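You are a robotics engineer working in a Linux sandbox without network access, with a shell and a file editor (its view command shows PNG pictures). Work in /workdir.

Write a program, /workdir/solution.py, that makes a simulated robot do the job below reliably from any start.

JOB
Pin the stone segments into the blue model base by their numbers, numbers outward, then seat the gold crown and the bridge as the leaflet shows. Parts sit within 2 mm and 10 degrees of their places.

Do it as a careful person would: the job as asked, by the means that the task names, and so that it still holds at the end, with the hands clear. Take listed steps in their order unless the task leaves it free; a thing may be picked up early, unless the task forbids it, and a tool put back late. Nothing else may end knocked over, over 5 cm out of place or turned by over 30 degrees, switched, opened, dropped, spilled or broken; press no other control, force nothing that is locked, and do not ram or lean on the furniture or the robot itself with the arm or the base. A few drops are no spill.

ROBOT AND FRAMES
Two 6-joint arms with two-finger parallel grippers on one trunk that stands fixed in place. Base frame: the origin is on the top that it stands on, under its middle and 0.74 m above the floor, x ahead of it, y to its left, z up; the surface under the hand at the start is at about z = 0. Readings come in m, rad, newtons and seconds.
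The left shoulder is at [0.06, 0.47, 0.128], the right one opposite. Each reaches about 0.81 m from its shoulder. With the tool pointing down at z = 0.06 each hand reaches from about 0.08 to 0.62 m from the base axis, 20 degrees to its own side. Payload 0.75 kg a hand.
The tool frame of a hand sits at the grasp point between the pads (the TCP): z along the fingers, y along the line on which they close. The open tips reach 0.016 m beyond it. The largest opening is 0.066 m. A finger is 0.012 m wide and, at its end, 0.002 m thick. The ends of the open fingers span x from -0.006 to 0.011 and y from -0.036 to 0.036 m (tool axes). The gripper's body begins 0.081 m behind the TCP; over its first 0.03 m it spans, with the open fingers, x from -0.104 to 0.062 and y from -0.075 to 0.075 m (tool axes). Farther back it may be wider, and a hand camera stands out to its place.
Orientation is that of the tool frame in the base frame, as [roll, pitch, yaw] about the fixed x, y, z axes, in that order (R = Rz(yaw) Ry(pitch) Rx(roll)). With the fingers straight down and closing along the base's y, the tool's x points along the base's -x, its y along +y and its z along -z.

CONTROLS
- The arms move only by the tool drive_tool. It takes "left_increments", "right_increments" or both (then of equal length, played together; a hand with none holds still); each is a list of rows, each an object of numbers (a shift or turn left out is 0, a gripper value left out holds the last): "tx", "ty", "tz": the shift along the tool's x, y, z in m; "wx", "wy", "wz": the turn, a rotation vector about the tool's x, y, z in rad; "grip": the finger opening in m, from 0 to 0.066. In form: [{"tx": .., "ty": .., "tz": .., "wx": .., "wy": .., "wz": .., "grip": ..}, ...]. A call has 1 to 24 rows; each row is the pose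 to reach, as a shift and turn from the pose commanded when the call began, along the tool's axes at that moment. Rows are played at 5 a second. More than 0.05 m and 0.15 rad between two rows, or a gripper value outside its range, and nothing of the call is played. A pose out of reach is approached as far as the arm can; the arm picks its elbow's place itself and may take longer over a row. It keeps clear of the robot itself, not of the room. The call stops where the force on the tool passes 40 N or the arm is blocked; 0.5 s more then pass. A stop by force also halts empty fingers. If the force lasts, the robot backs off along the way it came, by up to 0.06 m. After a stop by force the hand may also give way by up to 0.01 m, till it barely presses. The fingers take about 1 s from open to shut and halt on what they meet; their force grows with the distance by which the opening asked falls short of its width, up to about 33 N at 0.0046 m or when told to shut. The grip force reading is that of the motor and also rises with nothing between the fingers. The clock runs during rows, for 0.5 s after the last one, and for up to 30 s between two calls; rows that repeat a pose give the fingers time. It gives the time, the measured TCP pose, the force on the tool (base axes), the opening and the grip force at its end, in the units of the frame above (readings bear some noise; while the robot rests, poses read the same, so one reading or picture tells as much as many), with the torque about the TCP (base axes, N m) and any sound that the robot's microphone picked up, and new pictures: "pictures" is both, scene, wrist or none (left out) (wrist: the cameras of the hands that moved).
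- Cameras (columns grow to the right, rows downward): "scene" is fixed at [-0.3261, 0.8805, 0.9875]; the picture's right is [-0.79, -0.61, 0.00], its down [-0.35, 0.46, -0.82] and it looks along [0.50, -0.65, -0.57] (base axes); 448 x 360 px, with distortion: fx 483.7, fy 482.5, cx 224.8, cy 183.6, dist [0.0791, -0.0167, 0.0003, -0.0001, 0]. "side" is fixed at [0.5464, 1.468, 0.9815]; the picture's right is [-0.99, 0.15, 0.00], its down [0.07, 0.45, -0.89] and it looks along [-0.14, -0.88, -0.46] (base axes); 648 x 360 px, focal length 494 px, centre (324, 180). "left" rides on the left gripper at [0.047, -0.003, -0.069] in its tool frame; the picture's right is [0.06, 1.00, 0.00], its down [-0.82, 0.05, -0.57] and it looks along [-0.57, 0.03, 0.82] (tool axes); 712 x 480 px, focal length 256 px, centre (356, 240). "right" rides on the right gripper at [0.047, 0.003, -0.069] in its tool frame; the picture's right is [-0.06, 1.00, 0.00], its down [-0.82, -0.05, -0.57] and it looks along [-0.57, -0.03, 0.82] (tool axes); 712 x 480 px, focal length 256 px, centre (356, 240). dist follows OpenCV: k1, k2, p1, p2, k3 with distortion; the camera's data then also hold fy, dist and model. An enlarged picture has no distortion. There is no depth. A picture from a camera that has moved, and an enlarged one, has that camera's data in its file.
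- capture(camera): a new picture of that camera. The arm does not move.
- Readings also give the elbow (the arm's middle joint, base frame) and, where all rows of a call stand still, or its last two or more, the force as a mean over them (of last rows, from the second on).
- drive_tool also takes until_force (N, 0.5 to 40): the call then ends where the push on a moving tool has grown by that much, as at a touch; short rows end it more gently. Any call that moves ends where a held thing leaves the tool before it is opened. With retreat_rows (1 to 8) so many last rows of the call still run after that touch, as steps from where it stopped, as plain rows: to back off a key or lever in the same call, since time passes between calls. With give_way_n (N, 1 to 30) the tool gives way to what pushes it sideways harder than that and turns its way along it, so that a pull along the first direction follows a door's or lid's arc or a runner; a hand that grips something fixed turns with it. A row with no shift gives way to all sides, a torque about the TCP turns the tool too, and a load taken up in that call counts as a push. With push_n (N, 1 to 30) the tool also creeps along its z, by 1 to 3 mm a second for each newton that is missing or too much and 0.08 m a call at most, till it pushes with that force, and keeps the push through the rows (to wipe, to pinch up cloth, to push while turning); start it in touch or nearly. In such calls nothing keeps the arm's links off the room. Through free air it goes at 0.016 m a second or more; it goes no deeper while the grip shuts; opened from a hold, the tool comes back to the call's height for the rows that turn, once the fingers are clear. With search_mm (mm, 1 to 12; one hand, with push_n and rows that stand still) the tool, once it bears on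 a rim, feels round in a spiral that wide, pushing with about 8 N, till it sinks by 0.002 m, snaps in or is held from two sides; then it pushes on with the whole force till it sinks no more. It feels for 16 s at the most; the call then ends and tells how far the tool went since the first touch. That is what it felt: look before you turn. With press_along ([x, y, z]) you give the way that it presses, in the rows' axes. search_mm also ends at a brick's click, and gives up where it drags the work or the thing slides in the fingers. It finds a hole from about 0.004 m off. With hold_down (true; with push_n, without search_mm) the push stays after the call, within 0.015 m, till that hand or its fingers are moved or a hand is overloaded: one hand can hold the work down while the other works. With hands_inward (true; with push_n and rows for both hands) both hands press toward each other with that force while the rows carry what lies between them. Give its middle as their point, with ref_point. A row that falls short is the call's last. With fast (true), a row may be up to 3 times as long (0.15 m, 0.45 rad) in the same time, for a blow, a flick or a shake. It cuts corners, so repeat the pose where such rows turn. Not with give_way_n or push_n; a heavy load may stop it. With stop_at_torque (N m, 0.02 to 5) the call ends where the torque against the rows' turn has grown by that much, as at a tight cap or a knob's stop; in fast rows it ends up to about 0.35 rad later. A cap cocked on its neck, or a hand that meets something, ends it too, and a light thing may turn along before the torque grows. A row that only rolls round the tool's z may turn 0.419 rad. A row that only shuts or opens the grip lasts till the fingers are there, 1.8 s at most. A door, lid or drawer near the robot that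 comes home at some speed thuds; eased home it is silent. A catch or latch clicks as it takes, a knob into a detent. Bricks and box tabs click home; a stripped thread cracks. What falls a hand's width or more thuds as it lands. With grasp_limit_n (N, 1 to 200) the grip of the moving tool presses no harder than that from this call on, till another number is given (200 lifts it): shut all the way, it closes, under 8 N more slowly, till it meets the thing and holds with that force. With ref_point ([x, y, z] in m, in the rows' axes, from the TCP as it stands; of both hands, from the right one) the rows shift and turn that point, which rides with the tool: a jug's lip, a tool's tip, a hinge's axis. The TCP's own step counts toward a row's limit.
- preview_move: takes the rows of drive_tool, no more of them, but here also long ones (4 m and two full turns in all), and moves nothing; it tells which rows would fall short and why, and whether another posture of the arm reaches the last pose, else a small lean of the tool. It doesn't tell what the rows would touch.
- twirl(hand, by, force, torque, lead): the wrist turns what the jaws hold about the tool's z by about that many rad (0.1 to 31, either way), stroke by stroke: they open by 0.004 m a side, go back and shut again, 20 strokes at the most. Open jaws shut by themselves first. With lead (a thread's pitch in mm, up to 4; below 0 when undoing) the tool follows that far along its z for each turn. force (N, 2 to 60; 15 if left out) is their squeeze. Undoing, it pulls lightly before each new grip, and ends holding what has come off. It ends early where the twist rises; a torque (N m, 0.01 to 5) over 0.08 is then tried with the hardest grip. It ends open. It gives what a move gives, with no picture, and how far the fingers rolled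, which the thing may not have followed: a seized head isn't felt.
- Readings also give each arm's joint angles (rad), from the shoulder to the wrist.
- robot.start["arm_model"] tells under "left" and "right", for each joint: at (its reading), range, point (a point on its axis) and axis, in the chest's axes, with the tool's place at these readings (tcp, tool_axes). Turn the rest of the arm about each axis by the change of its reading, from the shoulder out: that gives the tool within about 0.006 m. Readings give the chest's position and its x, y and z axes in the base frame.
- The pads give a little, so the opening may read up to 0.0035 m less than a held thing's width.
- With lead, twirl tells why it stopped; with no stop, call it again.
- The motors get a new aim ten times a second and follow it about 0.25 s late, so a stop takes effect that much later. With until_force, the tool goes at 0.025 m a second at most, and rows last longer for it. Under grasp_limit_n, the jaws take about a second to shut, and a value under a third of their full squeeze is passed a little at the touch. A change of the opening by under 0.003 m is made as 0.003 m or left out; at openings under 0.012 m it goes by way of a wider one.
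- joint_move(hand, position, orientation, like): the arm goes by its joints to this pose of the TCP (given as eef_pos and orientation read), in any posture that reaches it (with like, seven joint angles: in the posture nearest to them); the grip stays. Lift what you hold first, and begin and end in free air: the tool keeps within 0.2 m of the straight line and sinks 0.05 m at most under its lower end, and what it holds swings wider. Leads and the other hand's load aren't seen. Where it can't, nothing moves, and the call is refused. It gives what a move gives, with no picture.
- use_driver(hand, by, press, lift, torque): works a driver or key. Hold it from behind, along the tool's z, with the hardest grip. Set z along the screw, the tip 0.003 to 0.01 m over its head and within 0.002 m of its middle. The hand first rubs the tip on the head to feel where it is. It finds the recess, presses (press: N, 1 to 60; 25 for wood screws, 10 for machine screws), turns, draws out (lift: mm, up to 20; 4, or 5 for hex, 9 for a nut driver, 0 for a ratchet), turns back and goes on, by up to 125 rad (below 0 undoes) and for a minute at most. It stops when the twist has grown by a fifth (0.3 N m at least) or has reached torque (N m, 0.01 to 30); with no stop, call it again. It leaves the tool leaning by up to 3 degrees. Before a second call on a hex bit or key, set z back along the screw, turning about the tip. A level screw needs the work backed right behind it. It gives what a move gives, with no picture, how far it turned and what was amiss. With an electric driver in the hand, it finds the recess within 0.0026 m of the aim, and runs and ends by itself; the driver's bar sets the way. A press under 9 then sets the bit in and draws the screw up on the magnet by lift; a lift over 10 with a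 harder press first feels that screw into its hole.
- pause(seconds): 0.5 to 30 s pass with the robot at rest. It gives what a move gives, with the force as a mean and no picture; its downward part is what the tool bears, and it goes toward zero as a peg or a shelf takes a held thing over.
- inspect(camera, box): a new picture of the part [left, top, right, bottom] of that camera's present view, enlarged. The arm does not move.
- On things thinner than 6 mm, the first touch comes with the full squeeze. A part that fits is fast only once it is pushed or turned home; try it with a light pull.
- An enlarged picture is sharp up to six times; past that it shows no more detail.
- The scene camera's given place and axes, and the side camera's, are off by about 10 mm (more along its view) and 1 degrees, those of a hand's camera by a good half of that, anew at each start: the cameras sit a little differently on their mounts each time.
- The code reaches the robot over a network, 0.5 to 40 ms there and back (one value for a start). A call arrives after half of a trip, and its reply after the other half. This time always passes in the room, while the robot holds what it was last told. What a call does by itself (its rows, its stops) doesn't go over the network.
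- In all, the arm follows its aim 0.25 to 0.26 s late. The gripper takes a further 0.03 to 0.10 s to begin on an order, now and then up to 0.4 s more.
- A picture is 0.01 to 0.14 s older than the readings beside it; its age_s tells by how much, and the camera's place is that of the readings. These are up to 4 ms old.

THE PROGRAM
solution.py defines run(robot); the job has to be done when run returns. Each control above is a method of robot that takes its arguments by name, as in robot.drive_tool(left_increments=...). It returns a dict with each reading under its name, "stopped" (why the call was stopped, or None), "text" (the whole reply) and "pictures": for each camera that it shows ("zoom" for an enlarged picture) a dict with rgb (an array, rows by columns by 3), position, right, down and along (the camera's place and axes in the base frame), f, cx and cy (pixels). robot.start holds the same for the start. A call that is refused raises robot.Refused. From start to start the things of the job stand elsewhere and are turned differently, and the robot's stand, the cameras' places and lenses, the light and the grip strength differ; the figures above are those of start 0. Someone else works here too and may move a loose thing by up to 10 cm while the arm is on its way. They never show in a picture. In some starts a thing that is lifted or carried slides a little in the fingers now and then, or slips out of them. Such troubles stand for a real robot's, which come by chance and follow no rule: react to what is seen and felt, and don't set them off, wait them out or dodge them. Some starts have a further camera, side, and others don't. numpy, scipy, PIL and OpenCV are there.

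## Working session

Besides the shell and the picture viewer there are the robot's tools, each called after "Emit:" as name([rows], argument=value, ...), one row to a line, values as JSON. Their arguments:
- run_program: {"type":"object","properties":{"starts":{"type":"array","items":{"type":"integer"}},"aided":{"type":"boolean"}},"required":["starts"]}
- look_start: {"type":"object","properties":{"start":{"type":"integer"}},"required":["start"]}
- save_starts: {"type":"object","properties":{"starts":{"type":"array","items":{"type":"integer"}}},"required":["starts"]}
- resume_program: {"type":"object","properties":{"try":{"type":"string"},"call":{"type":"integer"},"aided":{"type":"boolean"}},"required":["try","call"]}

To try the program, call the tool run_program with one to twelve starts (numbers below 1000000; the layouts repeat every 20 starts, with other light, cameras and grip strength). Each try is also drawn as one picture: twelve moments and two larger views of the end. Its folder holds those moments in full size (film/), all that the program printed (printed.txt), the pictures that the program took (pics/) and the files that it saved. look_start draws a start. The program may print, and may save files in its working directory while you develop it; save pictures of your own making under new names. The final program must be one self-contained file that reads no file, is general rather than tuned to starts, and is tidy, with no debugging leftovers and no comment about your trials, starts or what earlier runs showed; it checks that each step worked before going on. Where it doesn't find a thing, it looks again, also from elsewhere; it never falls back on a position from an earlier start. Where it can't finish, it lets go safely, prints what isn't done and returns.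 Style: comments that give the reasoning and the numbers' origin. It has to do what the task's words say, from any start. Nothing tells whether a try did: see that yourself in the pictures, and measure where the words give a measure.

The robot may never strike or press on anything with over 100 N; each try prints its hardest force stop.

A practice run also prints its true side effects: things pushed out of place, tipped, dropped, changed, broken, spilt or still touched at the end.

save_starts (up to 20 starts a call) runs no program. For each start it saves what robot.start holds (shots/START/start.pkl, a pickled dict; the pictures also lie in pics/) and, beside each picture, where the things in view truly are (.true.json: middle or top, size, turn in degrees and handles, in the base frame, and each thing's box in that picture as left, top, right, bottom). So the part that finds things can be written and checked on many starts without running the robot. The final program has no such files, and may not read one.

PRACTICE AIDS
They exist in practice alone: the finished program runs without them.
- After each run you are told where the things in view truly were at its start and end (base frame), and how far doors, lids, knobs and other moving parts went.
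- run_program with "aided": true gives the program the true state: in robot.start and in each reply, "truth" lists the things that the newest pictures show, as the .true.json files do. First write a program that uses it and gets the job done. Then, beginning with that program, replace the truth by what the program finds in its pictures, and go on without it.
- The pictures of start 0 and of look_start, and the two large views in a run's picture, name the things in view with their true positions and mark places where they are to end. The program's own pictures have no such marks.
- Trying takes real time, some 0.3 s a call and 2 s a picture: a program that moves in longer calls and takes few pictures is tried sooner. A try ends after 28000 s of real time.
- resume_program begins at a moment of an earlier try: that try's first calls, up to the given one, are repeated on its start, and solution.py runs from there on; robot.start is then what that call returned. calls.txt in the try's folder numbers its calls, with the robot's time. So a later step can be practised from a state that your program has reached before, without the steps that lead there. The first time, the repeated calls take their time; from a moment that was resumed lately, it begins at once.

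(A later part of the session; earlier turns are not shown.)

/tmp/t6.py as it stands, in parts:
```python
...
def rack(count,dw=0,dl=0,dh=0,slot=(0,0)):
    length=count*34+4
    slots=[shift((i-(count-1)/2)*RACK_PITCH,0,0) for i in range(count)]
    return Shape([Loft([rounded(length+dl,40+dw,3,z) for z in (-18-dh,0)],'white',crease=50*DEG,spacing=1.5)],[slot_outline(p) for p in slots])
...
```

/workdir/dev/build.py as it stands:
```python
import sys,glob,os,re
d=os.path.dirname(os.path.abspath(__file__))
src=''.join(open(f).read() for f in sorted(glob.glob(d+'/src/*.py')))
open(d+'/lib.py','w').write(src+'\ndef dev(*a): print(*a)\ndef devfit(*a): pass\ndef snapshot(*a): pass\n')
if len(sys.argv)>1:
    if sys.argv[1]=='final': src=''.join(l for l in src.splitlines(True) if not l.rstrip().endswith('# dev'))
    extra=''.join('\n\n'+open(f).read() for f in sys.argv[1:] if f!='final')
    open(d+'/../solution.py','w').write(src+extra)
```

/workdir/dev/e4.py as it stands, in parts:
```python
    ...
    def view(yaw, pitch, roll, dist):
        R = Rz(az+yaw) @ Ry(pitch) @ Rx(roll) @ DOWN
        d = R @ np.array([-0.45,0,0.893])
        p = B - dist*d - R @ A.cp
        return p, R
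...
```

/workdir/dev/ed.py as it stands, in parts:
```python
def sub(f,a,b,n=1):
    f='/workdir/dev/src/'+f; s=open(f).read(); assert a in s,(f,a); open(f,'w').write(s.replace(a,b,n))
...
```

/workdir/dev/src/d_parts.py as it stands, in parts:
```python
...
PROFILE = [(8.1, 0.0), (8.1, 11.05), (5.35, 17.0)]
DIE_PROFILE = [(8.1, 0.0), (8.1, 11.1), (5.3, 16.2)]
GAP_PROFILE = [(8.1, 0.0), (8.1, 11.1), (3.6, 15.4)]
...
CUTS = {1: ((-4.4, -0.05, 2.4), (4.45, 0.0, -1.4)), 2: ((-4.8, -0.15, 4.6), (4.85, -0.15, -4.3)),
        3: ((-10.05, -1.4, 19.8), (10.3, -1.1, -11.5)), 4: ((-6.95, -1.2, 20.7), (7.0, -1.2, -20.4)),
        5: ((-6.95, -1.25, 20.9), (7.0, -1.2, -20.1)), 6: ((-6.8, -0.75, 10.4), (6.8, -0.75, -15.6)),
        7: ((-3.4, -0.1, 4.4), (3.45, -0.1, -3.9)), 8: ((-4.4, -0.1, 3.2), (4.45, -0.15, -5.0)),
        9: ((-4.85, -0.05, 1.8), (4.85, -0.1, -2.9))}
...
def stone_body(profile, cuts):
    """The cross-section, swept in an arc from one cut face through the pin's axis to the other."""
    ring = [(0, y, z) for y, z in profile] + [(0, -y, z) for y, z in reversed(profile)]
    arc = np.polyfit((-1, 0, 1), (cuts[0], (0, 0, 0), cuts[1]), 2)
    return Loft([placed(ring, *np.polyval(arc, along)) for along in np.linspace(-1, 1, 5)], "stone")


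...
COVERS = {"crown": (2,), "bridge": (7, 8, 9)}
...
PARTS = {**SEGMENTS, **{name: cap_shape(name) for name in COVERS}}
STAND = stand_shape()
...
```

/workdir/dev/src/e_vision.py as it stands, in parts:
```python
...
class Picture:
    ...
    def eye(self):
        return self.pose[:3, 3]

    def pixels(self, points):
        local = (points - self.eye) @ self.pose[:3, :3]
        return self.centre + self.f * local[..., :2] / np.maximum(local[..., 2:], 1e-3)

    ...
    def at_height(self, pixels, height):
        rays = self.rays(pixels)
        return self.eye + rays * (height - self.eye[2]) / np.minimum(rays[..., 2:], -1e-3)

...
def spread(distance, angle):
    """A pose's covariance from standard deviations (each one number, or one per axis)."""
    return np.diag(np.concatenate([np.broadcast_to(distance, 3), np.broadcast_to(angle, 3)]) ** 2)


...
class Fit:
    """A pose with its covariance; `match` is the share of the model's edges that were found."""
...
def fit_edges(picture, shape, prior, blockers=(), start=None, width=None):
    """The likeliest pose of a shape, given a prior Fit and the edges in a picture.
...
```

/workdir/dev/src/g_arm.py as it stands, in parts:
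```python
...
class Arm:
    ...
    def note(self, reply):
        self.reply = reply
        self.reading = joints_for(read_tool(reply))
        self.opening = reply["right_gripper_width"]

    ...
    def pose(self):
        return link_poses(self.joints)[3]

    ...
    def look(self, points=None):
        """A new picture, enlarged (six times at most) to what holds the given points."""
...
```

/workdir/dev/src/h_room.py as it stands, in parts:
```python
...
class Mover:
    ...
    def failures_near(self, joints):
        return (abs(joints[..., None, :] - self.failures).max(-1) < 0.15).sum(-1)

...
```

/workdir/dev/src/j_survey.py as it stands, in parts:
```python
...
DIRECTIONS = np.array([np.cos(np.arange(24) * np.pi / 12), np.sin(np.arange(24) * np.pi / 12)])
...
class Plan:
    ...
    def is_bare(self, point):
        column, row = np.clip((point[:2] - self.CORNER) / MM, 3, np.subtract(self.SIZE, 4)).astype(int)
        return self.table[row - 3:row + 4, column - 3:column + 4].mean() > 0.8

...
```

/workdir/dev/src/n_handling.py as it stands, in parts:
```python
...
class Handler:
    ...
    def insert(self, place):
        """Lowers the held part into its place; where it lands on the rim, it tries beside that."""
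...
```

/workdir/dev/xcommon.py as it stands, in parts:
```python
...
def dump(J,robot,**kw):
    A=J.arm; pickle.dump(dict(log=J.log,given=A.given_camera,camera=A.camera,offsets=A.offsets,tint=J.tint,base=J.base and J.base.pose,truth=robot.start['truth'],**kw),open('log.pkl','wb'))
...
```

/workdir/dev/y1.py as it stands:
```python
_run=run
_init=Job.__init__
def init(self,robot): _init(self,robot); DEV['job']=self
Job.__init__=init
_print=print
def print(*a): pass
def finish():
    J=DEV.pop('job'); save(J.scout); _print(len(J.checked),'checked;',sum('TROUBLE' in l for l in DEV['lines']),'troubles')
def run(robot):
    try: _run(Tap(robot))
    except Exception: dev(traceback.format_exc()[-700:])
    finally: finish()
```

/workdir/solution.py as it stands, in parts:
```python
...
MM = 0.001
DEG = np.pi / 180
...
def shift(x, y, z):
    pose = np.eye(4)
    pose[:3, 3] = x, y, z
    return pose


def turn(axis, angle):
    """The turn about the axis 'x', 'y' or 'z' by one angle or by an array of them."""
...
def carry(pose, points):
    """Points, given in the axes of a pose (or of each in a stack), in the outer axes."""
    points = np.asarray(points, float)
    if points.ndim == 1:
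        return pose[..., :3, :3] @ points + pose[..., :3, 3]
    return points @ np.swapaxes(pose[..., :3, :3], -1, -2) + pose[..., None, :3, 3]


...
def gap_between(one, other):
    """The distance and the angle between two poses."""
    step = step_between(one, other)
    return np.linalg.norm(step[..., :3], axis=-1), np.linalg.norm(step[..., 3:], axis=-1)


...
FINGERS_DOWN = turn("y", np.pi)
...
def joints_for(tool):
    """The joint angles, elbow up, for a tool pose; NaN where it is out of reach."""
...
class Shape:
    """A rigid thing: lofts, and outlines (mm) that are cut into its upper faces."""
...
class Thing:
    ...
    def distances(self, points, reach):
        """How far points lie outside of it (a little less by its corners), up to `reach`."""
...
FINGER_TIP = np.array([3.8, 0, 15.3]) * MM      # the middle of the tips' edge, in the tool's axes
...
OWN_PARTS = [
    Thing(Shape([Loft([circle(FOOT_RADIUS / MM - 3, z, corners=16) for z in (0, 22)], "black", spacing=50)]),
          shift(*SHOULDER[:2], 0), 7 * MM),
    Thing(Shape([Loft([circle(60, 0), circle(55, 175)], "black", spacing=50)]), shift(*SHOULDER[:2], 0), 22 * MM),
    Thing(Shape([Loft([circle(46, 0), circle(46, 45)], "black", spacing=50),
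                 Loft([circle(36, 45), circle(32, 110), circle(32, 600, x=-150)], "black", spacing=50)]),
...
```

```bash
cd /workdir/dev && cat ed.py; cd src; for p in "d_parts.py:70,76" "e_vision.py:94,98" "g_arm.py:60,66" "g_arm.py:105,114" "g_arm.py:162,169" "h_room.py:140,147" "i_calibration.py:46,50" "j_survey.py:22,28" "j_survey.py:102,111" "j_survey.py:191,196" "j_survey.py:232,242" "k_recognition.py:79,82" "k_recognition.py:108,114" "l_planning.py:30,36" "l_planning.py:48,53" "l_planning.py:130,137" "l_planning.py:160,165" "m_scout.py:66,72" "m_scout.py:88,94" "m_scout.py:126,133" "m_scout.py:160,164" "m_scout.py:269,272" "m_scout.py:346,363" "n_handling.py:249,260" "o_job.py:34,38"; do f=${p%%:*}; r=${p##*:}; echo "--- $p"; sed -n "${r}p" $f; done
```

```text
def sub(f,a,b,n=1):
    f='/workdir/dev/src/'+f; s=open(f).read(); assert a in s,(f,a); open(f,'w').write(s.replace(a,b,n))
def between(f,a,b,new):
    """replace from the start of a up to (not including) b"""
    f='/workdir/dev/src/'+f; s=open(f).read(); i=s.index(a); j=s.index(b,i+1) if b else len(s); open(f,'w').write(s[:i]+new+s[j:])
--- d_parts.py:70,76

def segment_shape(number):
    return Shape([stone_body(GAP_PROFILE if number == 8 else DIE_PROFILE if number in (2, 7, 9)
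                             else PROFILE, CUTS[number]),
                  Loft([rectangle(*section) for section in PIN], "brass", crease=15 * DEG)] +
                 [top_piece(*top) for top in TOPS[number]])

--- e_vision.py:94,98
        contrast = np.maximum(here - 2, 0) / (colour[:, 2:-2].mean(2) + 15)
        self.strength = np.where((here >= before) & (here > after), contrast / (contrast + 0.08), 0)
        self.offsets = steps[2:-2] + np.clip(0.5 * (before - after) / np.minimum(before - 2 * here + after, -1e-6), -1,
                                             1)

--- g_arm.py:60,66

def evenly(aims, pace):
    """Joint angles on the way through the given ones, with the hand at most `pace` (m) and 0.13 rad apart."""
    fine = np.vstack([aims[0],
                      *(np.linspace(a, b, 2 + int(abs(b - a).max() / 0.01))[1:] for a, b in zip(aims, aims[1:]))])
    poses = link_poses(fine)[3]
    distance, angle = gap_between(poses[:-1], poses[1:])
--- g_arm.py:105,114
        """Commands a guessed aim outright, which moves the hand by some millimetres at most."""
        tool = link_poses(self.aim)[3]
        if not self.aim_is_known:
            with suppress(self.robot.Refused):
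                self.note(self.robot.joint_move(hand="right", position=tool[:3, 3].tolist(),
                                                like=self.reply["right_joint angles"],
                                                orientation=Rotation.from_matrix(tool[:3,
                                                                                      :3]).as_euler("xyz").tolist()))
                self.aim_is_known = not self.reply["stopped"]
                dev("AIM", ((self.aim - self.reading) * 1e3).round(), self.reply["stopped"])  # dev
--- g_arm.py:162,169
            goals = np.vstack([goal, leg - self.offsets])
            steps, goal = np.diff(goals, axis=0), goals[-1]
            # The first aim only takes up the slack, so that all joints then start together.
            ways = (np.sign(steps) * (abs(steps) > 1e-4)
                    * (np.ptp(goals, axis=0) > self.LEAST_STEP))[[0, *range(len(steps))]]
            leads = self.leads(goals)
            aims = goals + leads.mean(1) + ways * (leads[:, 1] - leads.mean(1))
            # The arm is 0.25 s late, so it gets two rows to arrive, or it would cut the corner.
--- h_room.py:140,147
        arm = self.arm
        poses = orientations(bearing(point) + np.linspace(-2.9, 2.9, 25), np.arange(-0.9, 0.8, 0.15), (-0.45, 0, 0.45))
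        # The point may show anywhere from straight ahead of the camera to between the fingers, if these are empty.
        aside, farther = np.array(list(product((-0.25, -0.1) if len(arm.load)
                                               else (0.1, 0.3, 0.5), (0, 0.02, 0.05, 0.09)))).T
        lines = np.column_stack([-np.sin(aside), 0 * aside, np.cos(aside)])
        places = arm.camera[:3, 3] + lines * (distance + farther)[:, None]
        poses = np.repeat(poses[:, None], len(lines), 1)
--- i_calibration.py:46,50
    shape = fingers(round(arm.opening, 4))
    tips = shape.corners[shape.corners[:, 2] > 0]
    picture = arm.look(carry(arm.pose,
                             np.concatenate([tips + (x, y, 0) for x, y in product((-0.032, 0.018), (-0.025, 0.025))])))
    picture.pose = arm.camera
--- j_survey.py:22,28
            scale = picture.scale_at(middle)
            reach = (picture.pixels(carry(poses, shape.corners)) @ DIRECTIONS).max(1)
            misses.append(((pixels @ DIRECTIONS).max(0) + 0.4 - reach) / scale)
            rows += list(((picture.pixels(middle + MM * np.eye(3)) - picture.pixels(middle)) @ DIRECTIONS).T / (scale
                                                                                                                * MM))
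        rows, misses = np.array(rows), np.hstack(misses)
        steps = misses @ np.linalg.pinv(rows).T
--- j_survey.py:102,111
        length = np.linalg.norm(end - start)
        pose = shift(*(start + end) / 2, 0) @ turn("z", np.arctan2(end[0] - start[0], start[1] - end[1]))
        if pose[0, 0] > 0.7 and pose[0, 3] < 0.7:
            before, behind = (picture.pixels(carry(pose,
                                                   np.linspace((x, -length / 2, 0), (x, length / 2, 0), 60)))[None]
                              for x in (-8 * MM, 8 * MM))
            shown = length * (sample(colours.table.astype(np.float32), before)
                              * sample(colours.pale.astype(np.float32), behind)).mean()
            best = max(best, (shown, pose), key=lambda foot: foot[0])
    return best
--- j_survey.py:191,196
        """The racks or stands that have been found, and the known ones that the fingers may have hidden."""
        new = [bar for bar in found if not any(same_bar(bar, old) for old in known)]
        return new + [old
                      for old in known if not any(self.is_bare(carry(old.pose, (x, 0, 0))) for x in (-0.03, 0, 0.03))
                      and all(np.linalg.norm(old.middle - bar.middle) > 40 * MM for bar in new)]

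--- j_survey.py:232,242
                clutter.append(Thing(Shape([Loft([[(x, y, z) for x, y in rim] for z in (0, 17)], "black", spacing=50)]),
                                     np.eye(4), MM))
        room = cv2.distanceTransform((cv2.blur(np.nan_to_num(self.table), (5, 5)) > 0.6).astype(np.uint8), cv2.DIST_L2,
                                     5) * MM
        # The hand can lean every way where it is about 0.35 m from the shoulder.
        reach = np.linalg.norm(self.cells - SHOULDER[:2], axis=-1)
        by_mast = np.maximum(0.22 - np.linalg.norm(self.cells, axis=-1), 0)
        worth, points = np.minimum(room, 0.06) - 0.2 * abs(reach - 0.35) - by_mast - (room < 0.025) - (self.cells[..., 1] > 0.1), []
        while len(points) < 3 and worth.max() > -0.5:
            points.append(self.cells.reshape(-1, 2)[worth.argmax()])
            worth -= np.linalg.norm(self.cells - points[-1], axis=-1) < 0.08
--- k_recognition.py:79,82
                                    (2 * (half + slack) + 1,) * 2)
            _, scores[i], _, place = cv2.minMaxLoc(cv2.matchTemplate(window, masks[labels], cv2.TM_CCORR))
            poses[i, :3, 3] += picture.at_height(centre + (np.array(place) - slack) / shrink,
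                                                 middles[i, 2]) - middles[i]
--- k_recognition.py:108,114
def in_sight(picture, thing):
    """Whether any of a thing may lie within a picture's frame."""
    way = thing.middle - picture.eye
    distance = np.linalg.norm(way)
    axis, corner = unit(picture.rays([picture.size / 2, (0, 0)]))
    return np.arccos(way @ axis / distance) < 1.2 * np.arccos(axis @ corner) + np.arcsin(min(thing.shape.radius / distance, 1))

--- l_planning.py:30,36
        # they hold, and the nearer the pads have to be to their outer edges.
        slant = left - right
        return [(0, (0, 0, 5.5), (inner, 5.5), 16.2, 0),
                (90, ((ends.min() + ends.max()) / 2, slant / 12, 7), (7 - slant / 30, 7), np.ptp(ends),
                 0.7 + slant / 22)]
    middle, length = PARTS[name].middle / MM, np.ptp(PARTS[name].corners[:, 0]) / MM
    return [(0, (0, 0, 3.2), (4, 2.5), 10.6, 0), (90, (*middle[:2], 3.2), (4, 2.5), length, 0.5)]
--- l_planning.py:48,53
        faces = shift(*np.multiply(middle, MM)) @ turn("z", angle * DEG)
        for flip, pitch, x, z in product((0, np.pi), pitches, np.arange(-3, 4), (-0.25, 0.3)):
            hand = shift(x * MM, 0,
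                         z * halves[1] * MM) @ turn("z", flip) @ turn("y", pitch) @ FINGERS_DOWN @ shift(*-FINGER_TIP)
            share = np.clip((halves - abs(carry(hand, pad)[:, ::2]) / MM) / 1.5 + 0.5, 0, 1).prod(1).mean()
            if share > 0.36:
--- l_planning.py:130,137
        self.costs[upright] = self.posture_costs(self.hands[upright])
        # From low down, the camera sees a rack edge on and a die face on, and misjudges both by over a millimetre.
        eye_level = carry(grips.poses, mover.arm.camera[:3, 3])[:, 2]
        for stop in self.stops:
            self.costs[stop] += 2.5 * np.clip((55 * MM - eye_level) / (20 * MM), 0,
                                              1) * (self.places[stop].holder is not None)
        self.checks = np.zeros(self.costs.shape, int)

--- l_planning.py:160,165
            hopeless = not self.mover.is_allowed(hand, 12 * MM - 3 * self.leeway)
        if hopeless:    # then moving the fingertips a little won't help
            self.costs[place,
                       abs(self.grips.poses[:, :3, :3] - self.grips.poses[grip, :3, :3]).max((1, 2)) < 1e-6] = np.inf

    def cheapest(self):
--- m_scout.py:66,72
        distance, angle = error_of(name, pose, self.base.pose @ ON_BASE[name])
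        if distance < 4 * MM and angle < 10 * DEG:
            return self.base
        return next((rack for rack in self.racks if pose[2, 2] > 0.95
                     and rack.distances(pose[None, :3, 3], 1.0)[0] < 3 * MM), None)


--- m_scout.py:88,94
    def locate_base(self):
        """Looks over the table from above until something like the base shows; returns its middle."""
        for x, y, z, yaw, pitch in ((0.27, -0.27, 0.27, 0, 0.15), (0.27, -0.15, 0.27, 0, 0.0),
                                    (0.22, -0.22, 0.22, 0.3, 0.5),
                                    (0.28, -0.36, 0.26, 0, 0.2), (0.26, -0.05, 0.26, 0, 0.3)):
            self.mover.travel(shift(x, y, z) @ turn("z", yaw) @ turn("y", pitch) @ FINGERS_DOWN)
            picture = self.arm.look()
--- m_scout.py:126,133
        # Each view bends the joints differently: yaw of the hand, its lean, and the camera's distance.
        for count, (yaw, pitch, roll, distance) in enumerate(3 * [
                (0, 0.2, 0, 0.2), (1.2, -0.3, 0.2, 0.17), (2.4, 0.3, 0, 0.17), (0, 0.75, 0.3, 0.24),
                                                                  (0, -0.35, 0, 0.17),
                (-1.2, -0.3, -0.2, 0.17), (-2.4, 0.3, 0, 0.17), (-1.3, 0.5, 0.4, 0.2)]):
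            pose = turn("z", bearing(middle) + yaw) @ turn("y", pitch) @ turn("x", roll) @ FINGERS_DOWN
            pose[:3, 3] = middle - pose[:3, :3] @ (arm.camera[:3, 3] + distance * np.array([-0.25, 0, 0.97]))
            if mover.room(joints_for(pose)) < 12 * MM or mover.lowest(pose) < 0.07:
--- m_scout.py:160,164
                pose = turn("y", pitch) @ turn("z", twist) @ FINGERS_DOWN
                pose[:3, 3] = (x - x_less, y + 0.08 * twist,
                               0) - pose[:3, :3] @ (arm.camera[:3, 3] + 0.29 * np.array([-0.12, 0, 0.99]))
                if mover.room(joints_for(pose)) > 10 * MM:
                    with suppress(NoWay):
--- m_scout.py:269,272
        for half in (0, np.pi):
            fit = fit_edges(view.picture, STAND, Fit(stand.pose @ turn("z", half),
                                                     spread(2.5 * MM, (0.3 * DEG, 0.3 * DEG, 2 * DEG))), view.blockers)
            caps = [Guess(name, Fit(fit.pose @ ON_STAND[name], spread(0.8 * MM, 2 * DEG))).weigh([view])
--- m_scout.py:346,363
            self.measure(scene.base, spread(1.5 * MM, (*LEVEL, 1 * DEG)), [part])
            seat = scene.base.pose @ ON_BASE[name]
            view = self.view_of(part.middle, part.shape.radius + 3 * MM, [part])
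            # On its pin or stump it can only be too high, and that shows well from the side.
            fits = [fit_edges(view.picture, part.shape, Fit(shift(0, 0, z * MM) @ seat, spread(np.array([0.4, 0.4, 1.2]) * MM, 2 * DEG)), view.blockers)
                    for z in (0, 2, 4, 6)]
            fit = max(fits, key=lambda fit: fit.match)
            error = inverse(seat) @ fit.pose
            digit = view.digit_match(name, fit.pose) if name in SEGMENTS else None
            devfit(view.picture, part.shape, Fit(seat, fit.cov), fit, view.blockers)  # dev
            dev("  check", name, "m%.2f" % fit.match, fmt(error), digit and round(float(digit), 2))  # dev
            # The job allows 2 mm and 10 degrees; the rest is for what a picture may err by.
            if (fit.match > 0.72 and np.linalg.norm(error[:2, 3]) < 1.4 * MM
                and gap_between(seat, fit.pose)[1] < 7 * DEG
                    and (digit is None or digit > 0.66)):
                # What seems a shift outward is a wrong distance along the line of sight.
                line = carry(inverse(seat), view.picture.eye)
                return error[2, 3] - error[1, 3] * line[2] / line[1]
--- n_handling.py:249,260
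            room = room_to_work(self.mover, pose, np.ptp(across), SPARE_OPENING, [part])
            if room > -MM:
                cost = pose[2, 2] + np.ptp(across) / (20 * MM) - min(room, 0) / MM + self.mover.failures_near(joints_for(pose))
                found.append((cost, pose, np.ptp(across) + SPARE_OPENING))
        return [way[1:] for way in sorted(found, key=lambda way: way[0])]

    def drag(self, name):
        """Slides a part toward the open table. A loose pinch will do for that, in which it may also turn."""
        arm, mover, part = self.arm, self.mover, self.scene.parts[name]
        corners, others = carry(part.pose, part.shape.corners), [thing for thing in self.scene.things + OWN_PARTS
                                                                 if thing is not part]
        toward = HUB[:3, 3] - part.middle
--- o_job.py:34,38
    def wanted(self):
        """The parts, in the leaflet's order, that are not given up; a cap also needs what it covers."""
        return [name
                for name in PARTS if all(self.troubles[each] < self.PATIENCE for each in (name, *COVERS.get(name, ())))]
```

```bash
cd /workdir/dev && cat > /tmp/fix.py <<'EOF'
import sys; sys.path.insert(0,'/workdir/dev')
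from ed import sub
sub('d_parts.py','''    return Shape([stone_body(GAP_PROFILE if number == 8 else DIE_PROFILE if number in (2, 7, 9)
                             else PROFILE, CUTS[number]),
''','''    profile = GAP_PROFILE if number == 8 else DIE_PROFILE if number in (2, 7, 9) else PROFILE
    return Shape([stone_body(profile, CUTS[number]),
''')
sub('e_vision.py','''        self.offsets = steps[2:-2] + np.clip(0.5 * (before - after) / np.minimum(before - 2 * here + after, -1e-6), -1,
                                             1)
''','''        peak = 0.5 * (before - after) / np.minimum(before - 2 * here + after, -1e-6)
        self.offsets = steps[2:-2] + np.clip(peak, -1, 1)
''')
sub('g_arm.py','''                self.note(self.robot.joint_move(hand="right", position=tool[:3, 3].tolist(),
                                                like=self.reply["right_joint angles"],
                                                orientation=Rotation.from_matrix(tool[:3,
                                                                                      :3]).as_euler("xyz").tolist()))
''','''                angles = Rotation.from_matrix(tool[:3, :3]).as_euler("xyz")
                self.note(self.robot.joint_move(hand="right", position=tool[:3, 3].tolist(),
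                                                orientation=angles.tolist(), like=self.reply["right_joint angles"]))
''')
sub('g_arm.py','''            ways = (np.sign(steps) * (abs(steps) > 1e-4)
                    * (np.ptp(goals, axis=0) > self.LEAST_STEP))[[0, *range(len(steps))]]
''','''            driven = (abs(steps) > 1e-4) & (np.ptp(goals, axis=0) > self.LEAST_STEP)
            ways = (np.sign(steps) * driven)[[0, *range(len(steps))]]
''')
sub('h_room.py','''        aside, farther = np.array(list(product((-0.25, -0.1) if len(arm.load)
                                               else (0.1, 0.3, 0.5), (0, 0.02, 0.05, 0.09)))).T
''','''        angles = (-0.25, -0.1) if len(arm.load) else (0.1, 0.3, 0.5)
        aside, farther = np.array(list(product(angles, (0, 0.02, 0.05, 0.09)))).T
''')
sub('i_calibration.py','''    picture = arm.look(carry(arm.pose,
                             np.concatenate([tips + (x, y, 0) for x, y in product((-0.032, 0.018), (-0.025, 0.025))])))
''','''    around = np.concatenate([tips + (x, y, 0) for x, y in product((-0.032, 0.018), (-0.025, 0.025))])
    picture = arm.look(carry(arm.pose, around))
''')
sub('j_survey.py','''            rows += list(((picture.pixels(middle + MM * np.eye(3)) - picture.pixels(middle)) @ DIRECTIONS).T / (scale
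                                                                                                                * MM))
''','''            rates = picture.pixels(middle + MM * np.eye(3)) - picture.pixels(middle)
            rows += list((rates @ DIRECTIONS).T / (scale * MM))
''')
sub('j_survey.py','''            before, behind = (picture.pixels(carry(pose,
                                                   np.linspace((x, -length / 2, 0), (x, length / 2, 0), 60)))[None]
                              for x in (-8 * MM, 8 * MM))
''','''            lines = [np.linspace((x, -length / 2, 0), (x, length / 2, 0), 60) for x in (-8 * MM, 8 * MM)]
            before, behind = (picture.pixels(carry(pose, line))[None] for line in lines)
''')
sub('j_survey.py','''        return new + [old
                      for old in known if not any(self.is_bare(carry(old.pose, (x, 0, 0))) for x in (-0.03, 0, 0.03))
''','''        return new + [old for old in known
                      if not any(self.is_bare(carry(old.pose, (x, 0, 0))) for x in (-0.03, 0, 0.03))
''')
sub('j_survey.py','''        room = cv2.distanceTransform((cv2.blur(np.nan_to_num(self.table), (5, 5)) > 0.6).astype(np.uint8), cv2.DIST_L2,
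                                     5) * MM
''','''        bare = cv2.blur(np.nan_to_num(self.table), (5, 5)) > 0.6
        room = cv2.distanceTransform(bare.astype(np.uint8), cv2.DIST_L2, 5) * MM
''')
sub('j_survey.py','''        worth, points = np.minimum(room, 0.06) - 0.2 * abs(reach - 0.35) - by_mast - (room < 0.025) - (self.cells[..., 1] > 0.1), []
''','''        worth = np.minimum(room, 0.06) - 0.2 * abs(reach - 0.35) - by_mast - (room < 0.025) - (self.cells[..., 1] > 0.1)
        points = []
''')
sub('k_recognition.py','''            poses[i, :3, 3] += picture.at_height(centre + (np.array(place) - slack) / shrink,
                                                 middles[i, 2]) - middles[i]
''','''            pixel = centre + (np.array(place) - slack) / shrink
            poses[i, :3, 3] += picture.at_height(pixel, middles[i, 2]) - middles[i]
''')
sub('k_recognition.py','''    return np.arccos(way @ axis / distance) < 1.2 * np.arccos(axis @ corner) + np.arcsin(min(thing.shape.radius / distance, 1))
''','''    spanned = np.arcsin(min(thing.shape.radius / distance, 1))
    return np.arccos(way @ axis / distance) < 1.2 * np.arccos(axis @ corner) + spanned
''')
sub('l_planning.py','''                (90, ((ends.min() + ends.max()) / 2, slant / 12, 7), (7 - slant / 30, 7), np.ptp(ends),
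                 0.7 + slant / 22)]
''','''                (90, ((ends.min() + ends.max()) / 2, slant / 12, 7), (7 - slant / 30, 7),
                 np.ptp(ends), 0.7 + slant / 22)]
''')
sub('l_planning.py','''            hand = shift(x * MM, 0,
                         z * halves[1] * MM) @ turn("z", flip) @ turn("y", pitch) @ FINGERS_DOWN @ shift(*-FINGER_TIP)
''','''            hand = (shift(x * MM, 0, z * halves[1] * MM) @ turn("z", flip) @ turn("y", pitch)
                    @ FINGERS_DOWN @ shift(*-FINGER_TIP))
''')
sub('l_planning.py','''        for stop in self.stops:
            self.costs[stop] += 2.5 * np.clip((55 * MM - eye_level) / (20 * MM), 0,
                                              1) * (self.places[stop].holder is not None)
''','''        lowness = np.clip((55 * MM - eye_level) / (20 * MM), 0, 1)
        for stop in self.stops:
            self.costs[stop] += 2.5 * lowness * (self.places[stop].holder is not None)
''')
sub('l_planning.py','''            self.costs[place,
                       abs(self.grips.poses[:, :3, :3] - self.grips.poses[grip, :3, :3]).max((1, 2)) < 1e-6] = np.inf
''','''            turned_alike = abs(self.grips.poses[:, :3, :3] - self.grips.poses[grip, :3, :3]).max((1, 2)) < 1e-6
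            self.costs[place, turned_alike] = np.inf
''')
sub('m_scout.py','''        return next((rack for rack in self.racks if pose[2, 2] > 0.95
                     and rack.distances(pose[None, :3, 3], 1.0)[0] < 3 * MM), None)
''','''        return next((rack for rack in self.racks
                     if pose[2, 2] > 0.95 and rack.distances(pose[None, :3, 3], 1.0)[0] < 3 * MM), None)
''')
sub('m_scout.py','''                                    (0.22, -0.22, 0.22, 0.3, 0.5),
                                    (0.28, -0.36, 0.26, 0, 0.2), (0.26, -0.05, 0.26, 0, 0.3)):
''','''                                    (0.22, -0.22, 0.22, 0.3, 0.5), (0.28, -0.36, 0.26, 0, 0.2),
                                    (0.26, -0.05, 0.26, 0, 0.3)):
''')
sub('m_scout.py','''(0, 0.75, 0.3, 0.24),
                                                                  (0, -0.35, 0, 0.17),
                (-1.2, -0.3''','''(0, 0.75, 0.3, 0.24),
                (0, -0.35, 0, 0.17), (-1.2, -0.3''')
sub('m_scout.py','''                pose[:3, 3] = (x - x_less, y + 0.08 * twist,
                               0) - pose[:3, :3] @ (arm.camera[:3, 3] + 0.29 * np.array([-0.12, 0, 0.99]))
''','''                ahead = arm.camera[:3, 3] + 0.29 * np.array([-0.12, 0, 0.99])
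                pose[:3, 3] = (x - x_less, y + 0.08 * twist, 0) - pose[:3, :3] @ ahead
''')
sub('m_scout.py','''            fit = fit_edges(view.picture, STAND, Fit(stand.pose @ turn("z", half),
                                                     spread(2.5 * MM, (0.3 * DEG, 0.3 * DEG, 2 * DEG))), view.blockers)
''','''            prior = Fit(stand.pose @ turn("z", half), spread(2.5 * MM, (0.3 * DEG, 0.3 * DEG, 2 * DEG)))
            fit = fit_edges(view.picture, STAND, prior, view.blockers)
''')
sub('m_scout.py','''            fits = [fit_edges(view.picture, part.shape, Fit(shift(0, 0, z * MM) @ seat, spread(np.array([0.4, 0.4, 1.2]) * MM, 2 * DEG)), view.blockers)
''','''            doubt = spread(np.array([0.4, 0.4, 1.2]) * MM, 2 * DEG)
            fits = [fit_edges(view.picture, part.shape, Fit(shift(0, 0, z * MM) @ seat, doubt), view.blockers)
''')
sub('m_scout.py','''                and gap_between(seat, fit.pose)[1] < 7 * DEG
                    and (digit is None or digit > 0.66)):
''','''                    and gap_between(seat, fit.pose)[1] < 7 * DEG and (digit is None or digit > 0.66)):
''')
sub('n_handling.py','''                cost = pose[2, 2] + np.ptp(across) / (20 * MM) - min(room, 0) / MM + self.mover.failures_near(joints_for(pose))
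''','''                cost = (pose[2, 2] + np.ptp(across) / (20 * MM) - min(room, 0) / MM
                        + self.mover.failures_near(joints_for(pose)))
''')
sub('n_handling.py','''        corners, others = carry(part.pose, part.shape.corners), [thing for thing in self.scene.things + OWN_PARTS
                                                                 if thing is not part]
''','''        corners = carry(part.pose, part.shape.corners)
        others = [thing for thing in self.scene.things + OWN_PARTS if thing is not part]
''')
sub('o_job.py','''        return [name
                for name in PARTS if all(self.troubles[each] < self.PATIENCE for each in (name, *COVERS.get(name, ())))]
''','''        return [name for name in PARTS
                if all(self.troubles[each] < self.PATIENCE for each in (name, *COVERS.get(name, ())))]
''')
EOF
python3 /tmp/fix.py && python3 build.py final && python3 lint.py; sed -n '/^def fit_edges/,/^def [a-z]/p' ../solution.py | head -60; grep -n -B12 -A12 'prior = Fit(stand.pose' src/m_scout.py
```

```text
unused run 2632
unused porcelain 759
undefined ['reason']
long []
trail []
3blank []
maxlen 120 0
def fit_edges(picture, shape, prior, blockers=(), start=None, width=None):
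    """The likeliest pose of a shape, given a prior Fit and the edges in a picture.

    Blockers are the Things that may stand in front of it. The search begins at `start`
    and so many pixels wide, if these are given; else as the prior tells.
    """
    pose = prior.pose if start is None else start
    knowledge = np.linalg.inv(prior.cov)
    scale = picture.scale_at(pose[:3, 3])
    # Edges are found to half a pixel, and the models hold to about 0.08 mm.
    noise = np.hypot(0.5, 0.08 * MM * scale)
    cov = prior.cov
    for _ in range(3):
        search = EdgeSearch(picture, shape, pose, blockers)
        if len(search.shown) < 12:
            return Fit(prior.pose, prior.cov)
        moved, jacobian = search.motion(pose)
        if width is None:
            doubt = np.sqrt(np.einsum("ni,ij,nj->n", jacobian, cov, jacobian)).mean()
            width = np.clip(doubt, 2 * noise, 30)
            if start is None and doubt > 3 * noise:
                reach = int(min(3 * doubt, 90))
                search.scan(reach)
                slide = picture.pose[:3, :2] @ search.best_slide(reach) / scale
                pose = nudged(pose, np.r_[slide, 0, 0, 0])
                width = max(0.35 * width, 2 * noise)
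                continue
        search.scan(int(3 * width + 2))
        for _ in range(7):
            moved, jacobian = search.motion(pose)
            miss, worth = search.nearest(moved, width)
            # Neighbouring samples share their errors, so a whole outline counts as about 40.
            weight = worth * search.trust / np.hypot(noise, 0.3 * width) ** 2 * min(0.3, 80 / len(miss))
            cov = np.linalg.inv(knowledge + jacobian.T @ (weight[:, None] * jacobian))
            pose = nudged(pose, cov @ (jacobian.T @ (weight * miss) + knowledge @ step_between(pose, prior.pose)))
            width = max(0.8 * width, 1.5 * noise)
    worth = search.nearest(search.motion(pose)[0], 1.5 * noise)[1]
    return Fit(pose, cov, np.average(np.minimum(worth / 0.4, 1), weights=search.trust), len(worth))


# ---------------------------------------------------------------------------
# Colours, told apart by their tint against the table's, which cancels the light's cast
# ---------------------------------------------------------------------------

def tints(rgb):
257-                part = Part(PARTS[guess.name], guess.fit.pose, holder=scene.holder_of(guess.name, guess.fit.pose))
258-                # One part may have shown as two spots.
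259-                if all(np.linalg.norm(part.middle - other.middle) > 5 * MM for other in scene.parts.values()):
260-                    scene.parts[guess.name] = part
261-                scene.spots.remove(spot)
262-
263-    def find_caps(self, stand, names):
264-        """Finds out which way round the stand is, and what sits on it."""
265-        scene, ways = self.scene, []
266-        self.mover.look_from(stand.middle, sight_line(bearing(stand.middle), 0.35), 0.14, [stand] + scene.spots)
267-        view = self.view_of(stand.middle, 48 * MM, [stand])
268-        for half in (0, np.pi):
269:            prior = Fit(stand.pose @ turn("z", half), spread(2.5 * MM, (0.3 * DEG, 0.3 * DEG, 2 * DEG)))
270-            fit = fit_edges(view.picture, STAND, prior, view.blockers)
271-            caps = [Guess(name, Fit(fit.pose @ ON_STAND[name], spread(0.8 * MM, 2 * DEG))).weigh([view])
272-                    for name in COVERS if name in names]
273-            ways.append((sum(cap.score for cap in caps) + 200 * fit.match, fit, caps))
274-        _, fit, caps = max(ways, key=lambda way: way[0])
275-        dev("stand", round(fit.match, 2), [round(way[0]) for way in ways], [(cap.name, round(cap.fit.match, 2), round(cap.score)) for cap in caps])  # dev
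276-        scene.move(stand, fit.pose)
277-        for cap in caps:
278-            if cap.fit.match > 0.7 and cap.score > -30:
279-                scene.parts[cap.name] = Part(PARTS[cap.name], cap.fit.pose, holder=stand)
280-                scene.spots = [spot for spot in scene.spots
281-                               if np.linalg.norm((spot.middle - cap.fit.pose[:3, 3])[:2]) > 20 * MM]
```

```bash
cd /workdir/dev && cat > /tmp/cmp.py <<'EOF'
import ast
def fs(p):
    t=ast.parse(open(p).read()); out={}
    def walk(n,pre):
        for c in n.body:
            if isinstance(c,ast.ClassDef): walk(c,pre+c.name+'.')
            elif isinstance(c,ast.FunctionDef): out[pre+c.name]=c
    walk(t,''); return out,{x.id for n in t.body if isinstance(n,ast.Assign) for x in ast.walk(n) if isinstance(x,ast.Name)}
a,ga=fs('/tmp/final_prewrap.py'); b,gb=fs('/workdir/solution.py')
for k in a:
    if ast.dump(a[k])!=ast.dump(b[k]):
        import collections
        st=lambda f:collections.Counter(x.id for x in ast.walk(f) if isinstance(x,ast.Name) and isinstance(x.ctx,ast.Store))
        na={x.id for x in ast.walk(a[k]) if isinstance(x,ast.Name)}|{x.arg for x in ast.walk(a[k]) if isinstance(x,ast.arg)}
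        new=st(b[k])-st(a[k])
        print(k,dict(new),'CLASH' if any(n in na or n in a for n in new) else '')
EOF
python3 /tmp/cmp.py; python3 build.py xdev.py y1.py; python3 -m py_compile ../solution.py; rm -rf /tmp/src_030; cp -r src /tmp/src_030
```

```text
segment_shape {'profile': 1} 
EdgeSearch.scan {'peak': 1} 
Arm.fix_aim {'angles': 1} 
Arm.follow {'driven': 1} 
Mover.viewpoints {'angles': 1} 
find_fingers {'around': 1} CLASH
match_outlines {'rates': 1} 
leaflet_foot {'lines': 1, 'line': 1} 
Plan.ground {'bare': 1} 
View.likely_poses {'pixel': 1} 
in_sight {'spanned': 1} 
Route.__init__ {'lowness': 1} 
Route.check {'turned_alike': 1} 
Scout.wide_views {'ahead': 1} 
Scout.find_caps {'prior': 1} 
Scout.height_in_seat {'doubt': 1} 
Handler.drag {} 
```

```bash
cd /workdir/dev && sed -n '/^def find_fingers/,$p' src/i_calibration.py; grep -n "def around" -A8 src/*.py
```

```text
def find_fingers(arm):
    """The hand's pose in the camera's axes, from the fingers' outline; None if it is not clear."""
    shape = fingers(round(arm.opening, 4))
    tips = shape.corners[shape.corners[:, 2] > 0]
    around = np.concatenate([tips + (x, y, 0) for x, y in product((-0.032, 0.018), (-0.025, 0.025))])
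    picture = arm.look(carry(arm.pose, around))
    picture.pose = arm.camera
    dark = (picture.rgb.max(2) < 0.45 * np.percentile(picture.rgb.max(2), 70)).astype(np.float32)
    # The camera may sit a centimetre off, so the search starts where the fingers cover most that is dark.
    starts = [shift(x, y, z) for x, y in product(np.arange(-16, 16.1, 1.6) * MM, repeat=2)
              for z in (-5 * MM, 0, 5 * MM)]
    rim = EdgeSearch(picture, shape, np.eye(4), ())
    inward = -rim.normals * 1.2 * MM * picture.scale_at(FINGER_TIP)
    pixels = np.array([picture.pixels(carry(start, rim.local)) for start in starts])
    cover = (sample(dark, pixels + inward) - sample(dark, pixels - inward)) @ rim.trust
    start = starts[np.argmax(cover)]
    fit = fit_edges(picture, shape, Fit(start, spread((2 * MM, 1.5 * MM, 4 * MM), 0.5 * DEG)))
    fit = fit_edges(picture, shape, Fit(fit.pose, spread(6 * MM, 2 * DEG)), start=fit.pose, width=3)
    return seen_from(picture.pose, fit) if fit.match > 0.75 else None
src/m_scout.py:73:def around(point, reach):
src/m_scout.py-74-    return point + reach * np.vstack([np.eye(3), -np.eye(3)])
src/m_scout.py-75-
src/m_scout.py-76-
src/m_scout.py-77-class Scout:
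src/m_scout.py-78-    """Looks about with the hand camera, and keeps the Scene up to date."""
src/m_scout.py-79-
src/m_scout.py-80-    def __init__(self, mover):
src/m_scout.py-81-        self.mover, self.arm, self.scene = mover, mover.arm, mover.scene
```

```bash
cd /workdir/dev && python3 - <<'EOF'
from ed import sub
sub('i_calibration.py','    around = np.concatenate([tips','    region = np.concatenate([tips')
sub('i_calibration.py','carry(arm.pose, around))','carry(arm.pose, region))')
EOF
python3 build.py final; python3 /tmp/cmp.py | grep CLASH; python3 build.py xdev.py y1.py; python3 -m py_compile ../solution.py; rm -rf /tmp/src_030; cp -r src /tmp/src_030
```

```text
(no output)
```

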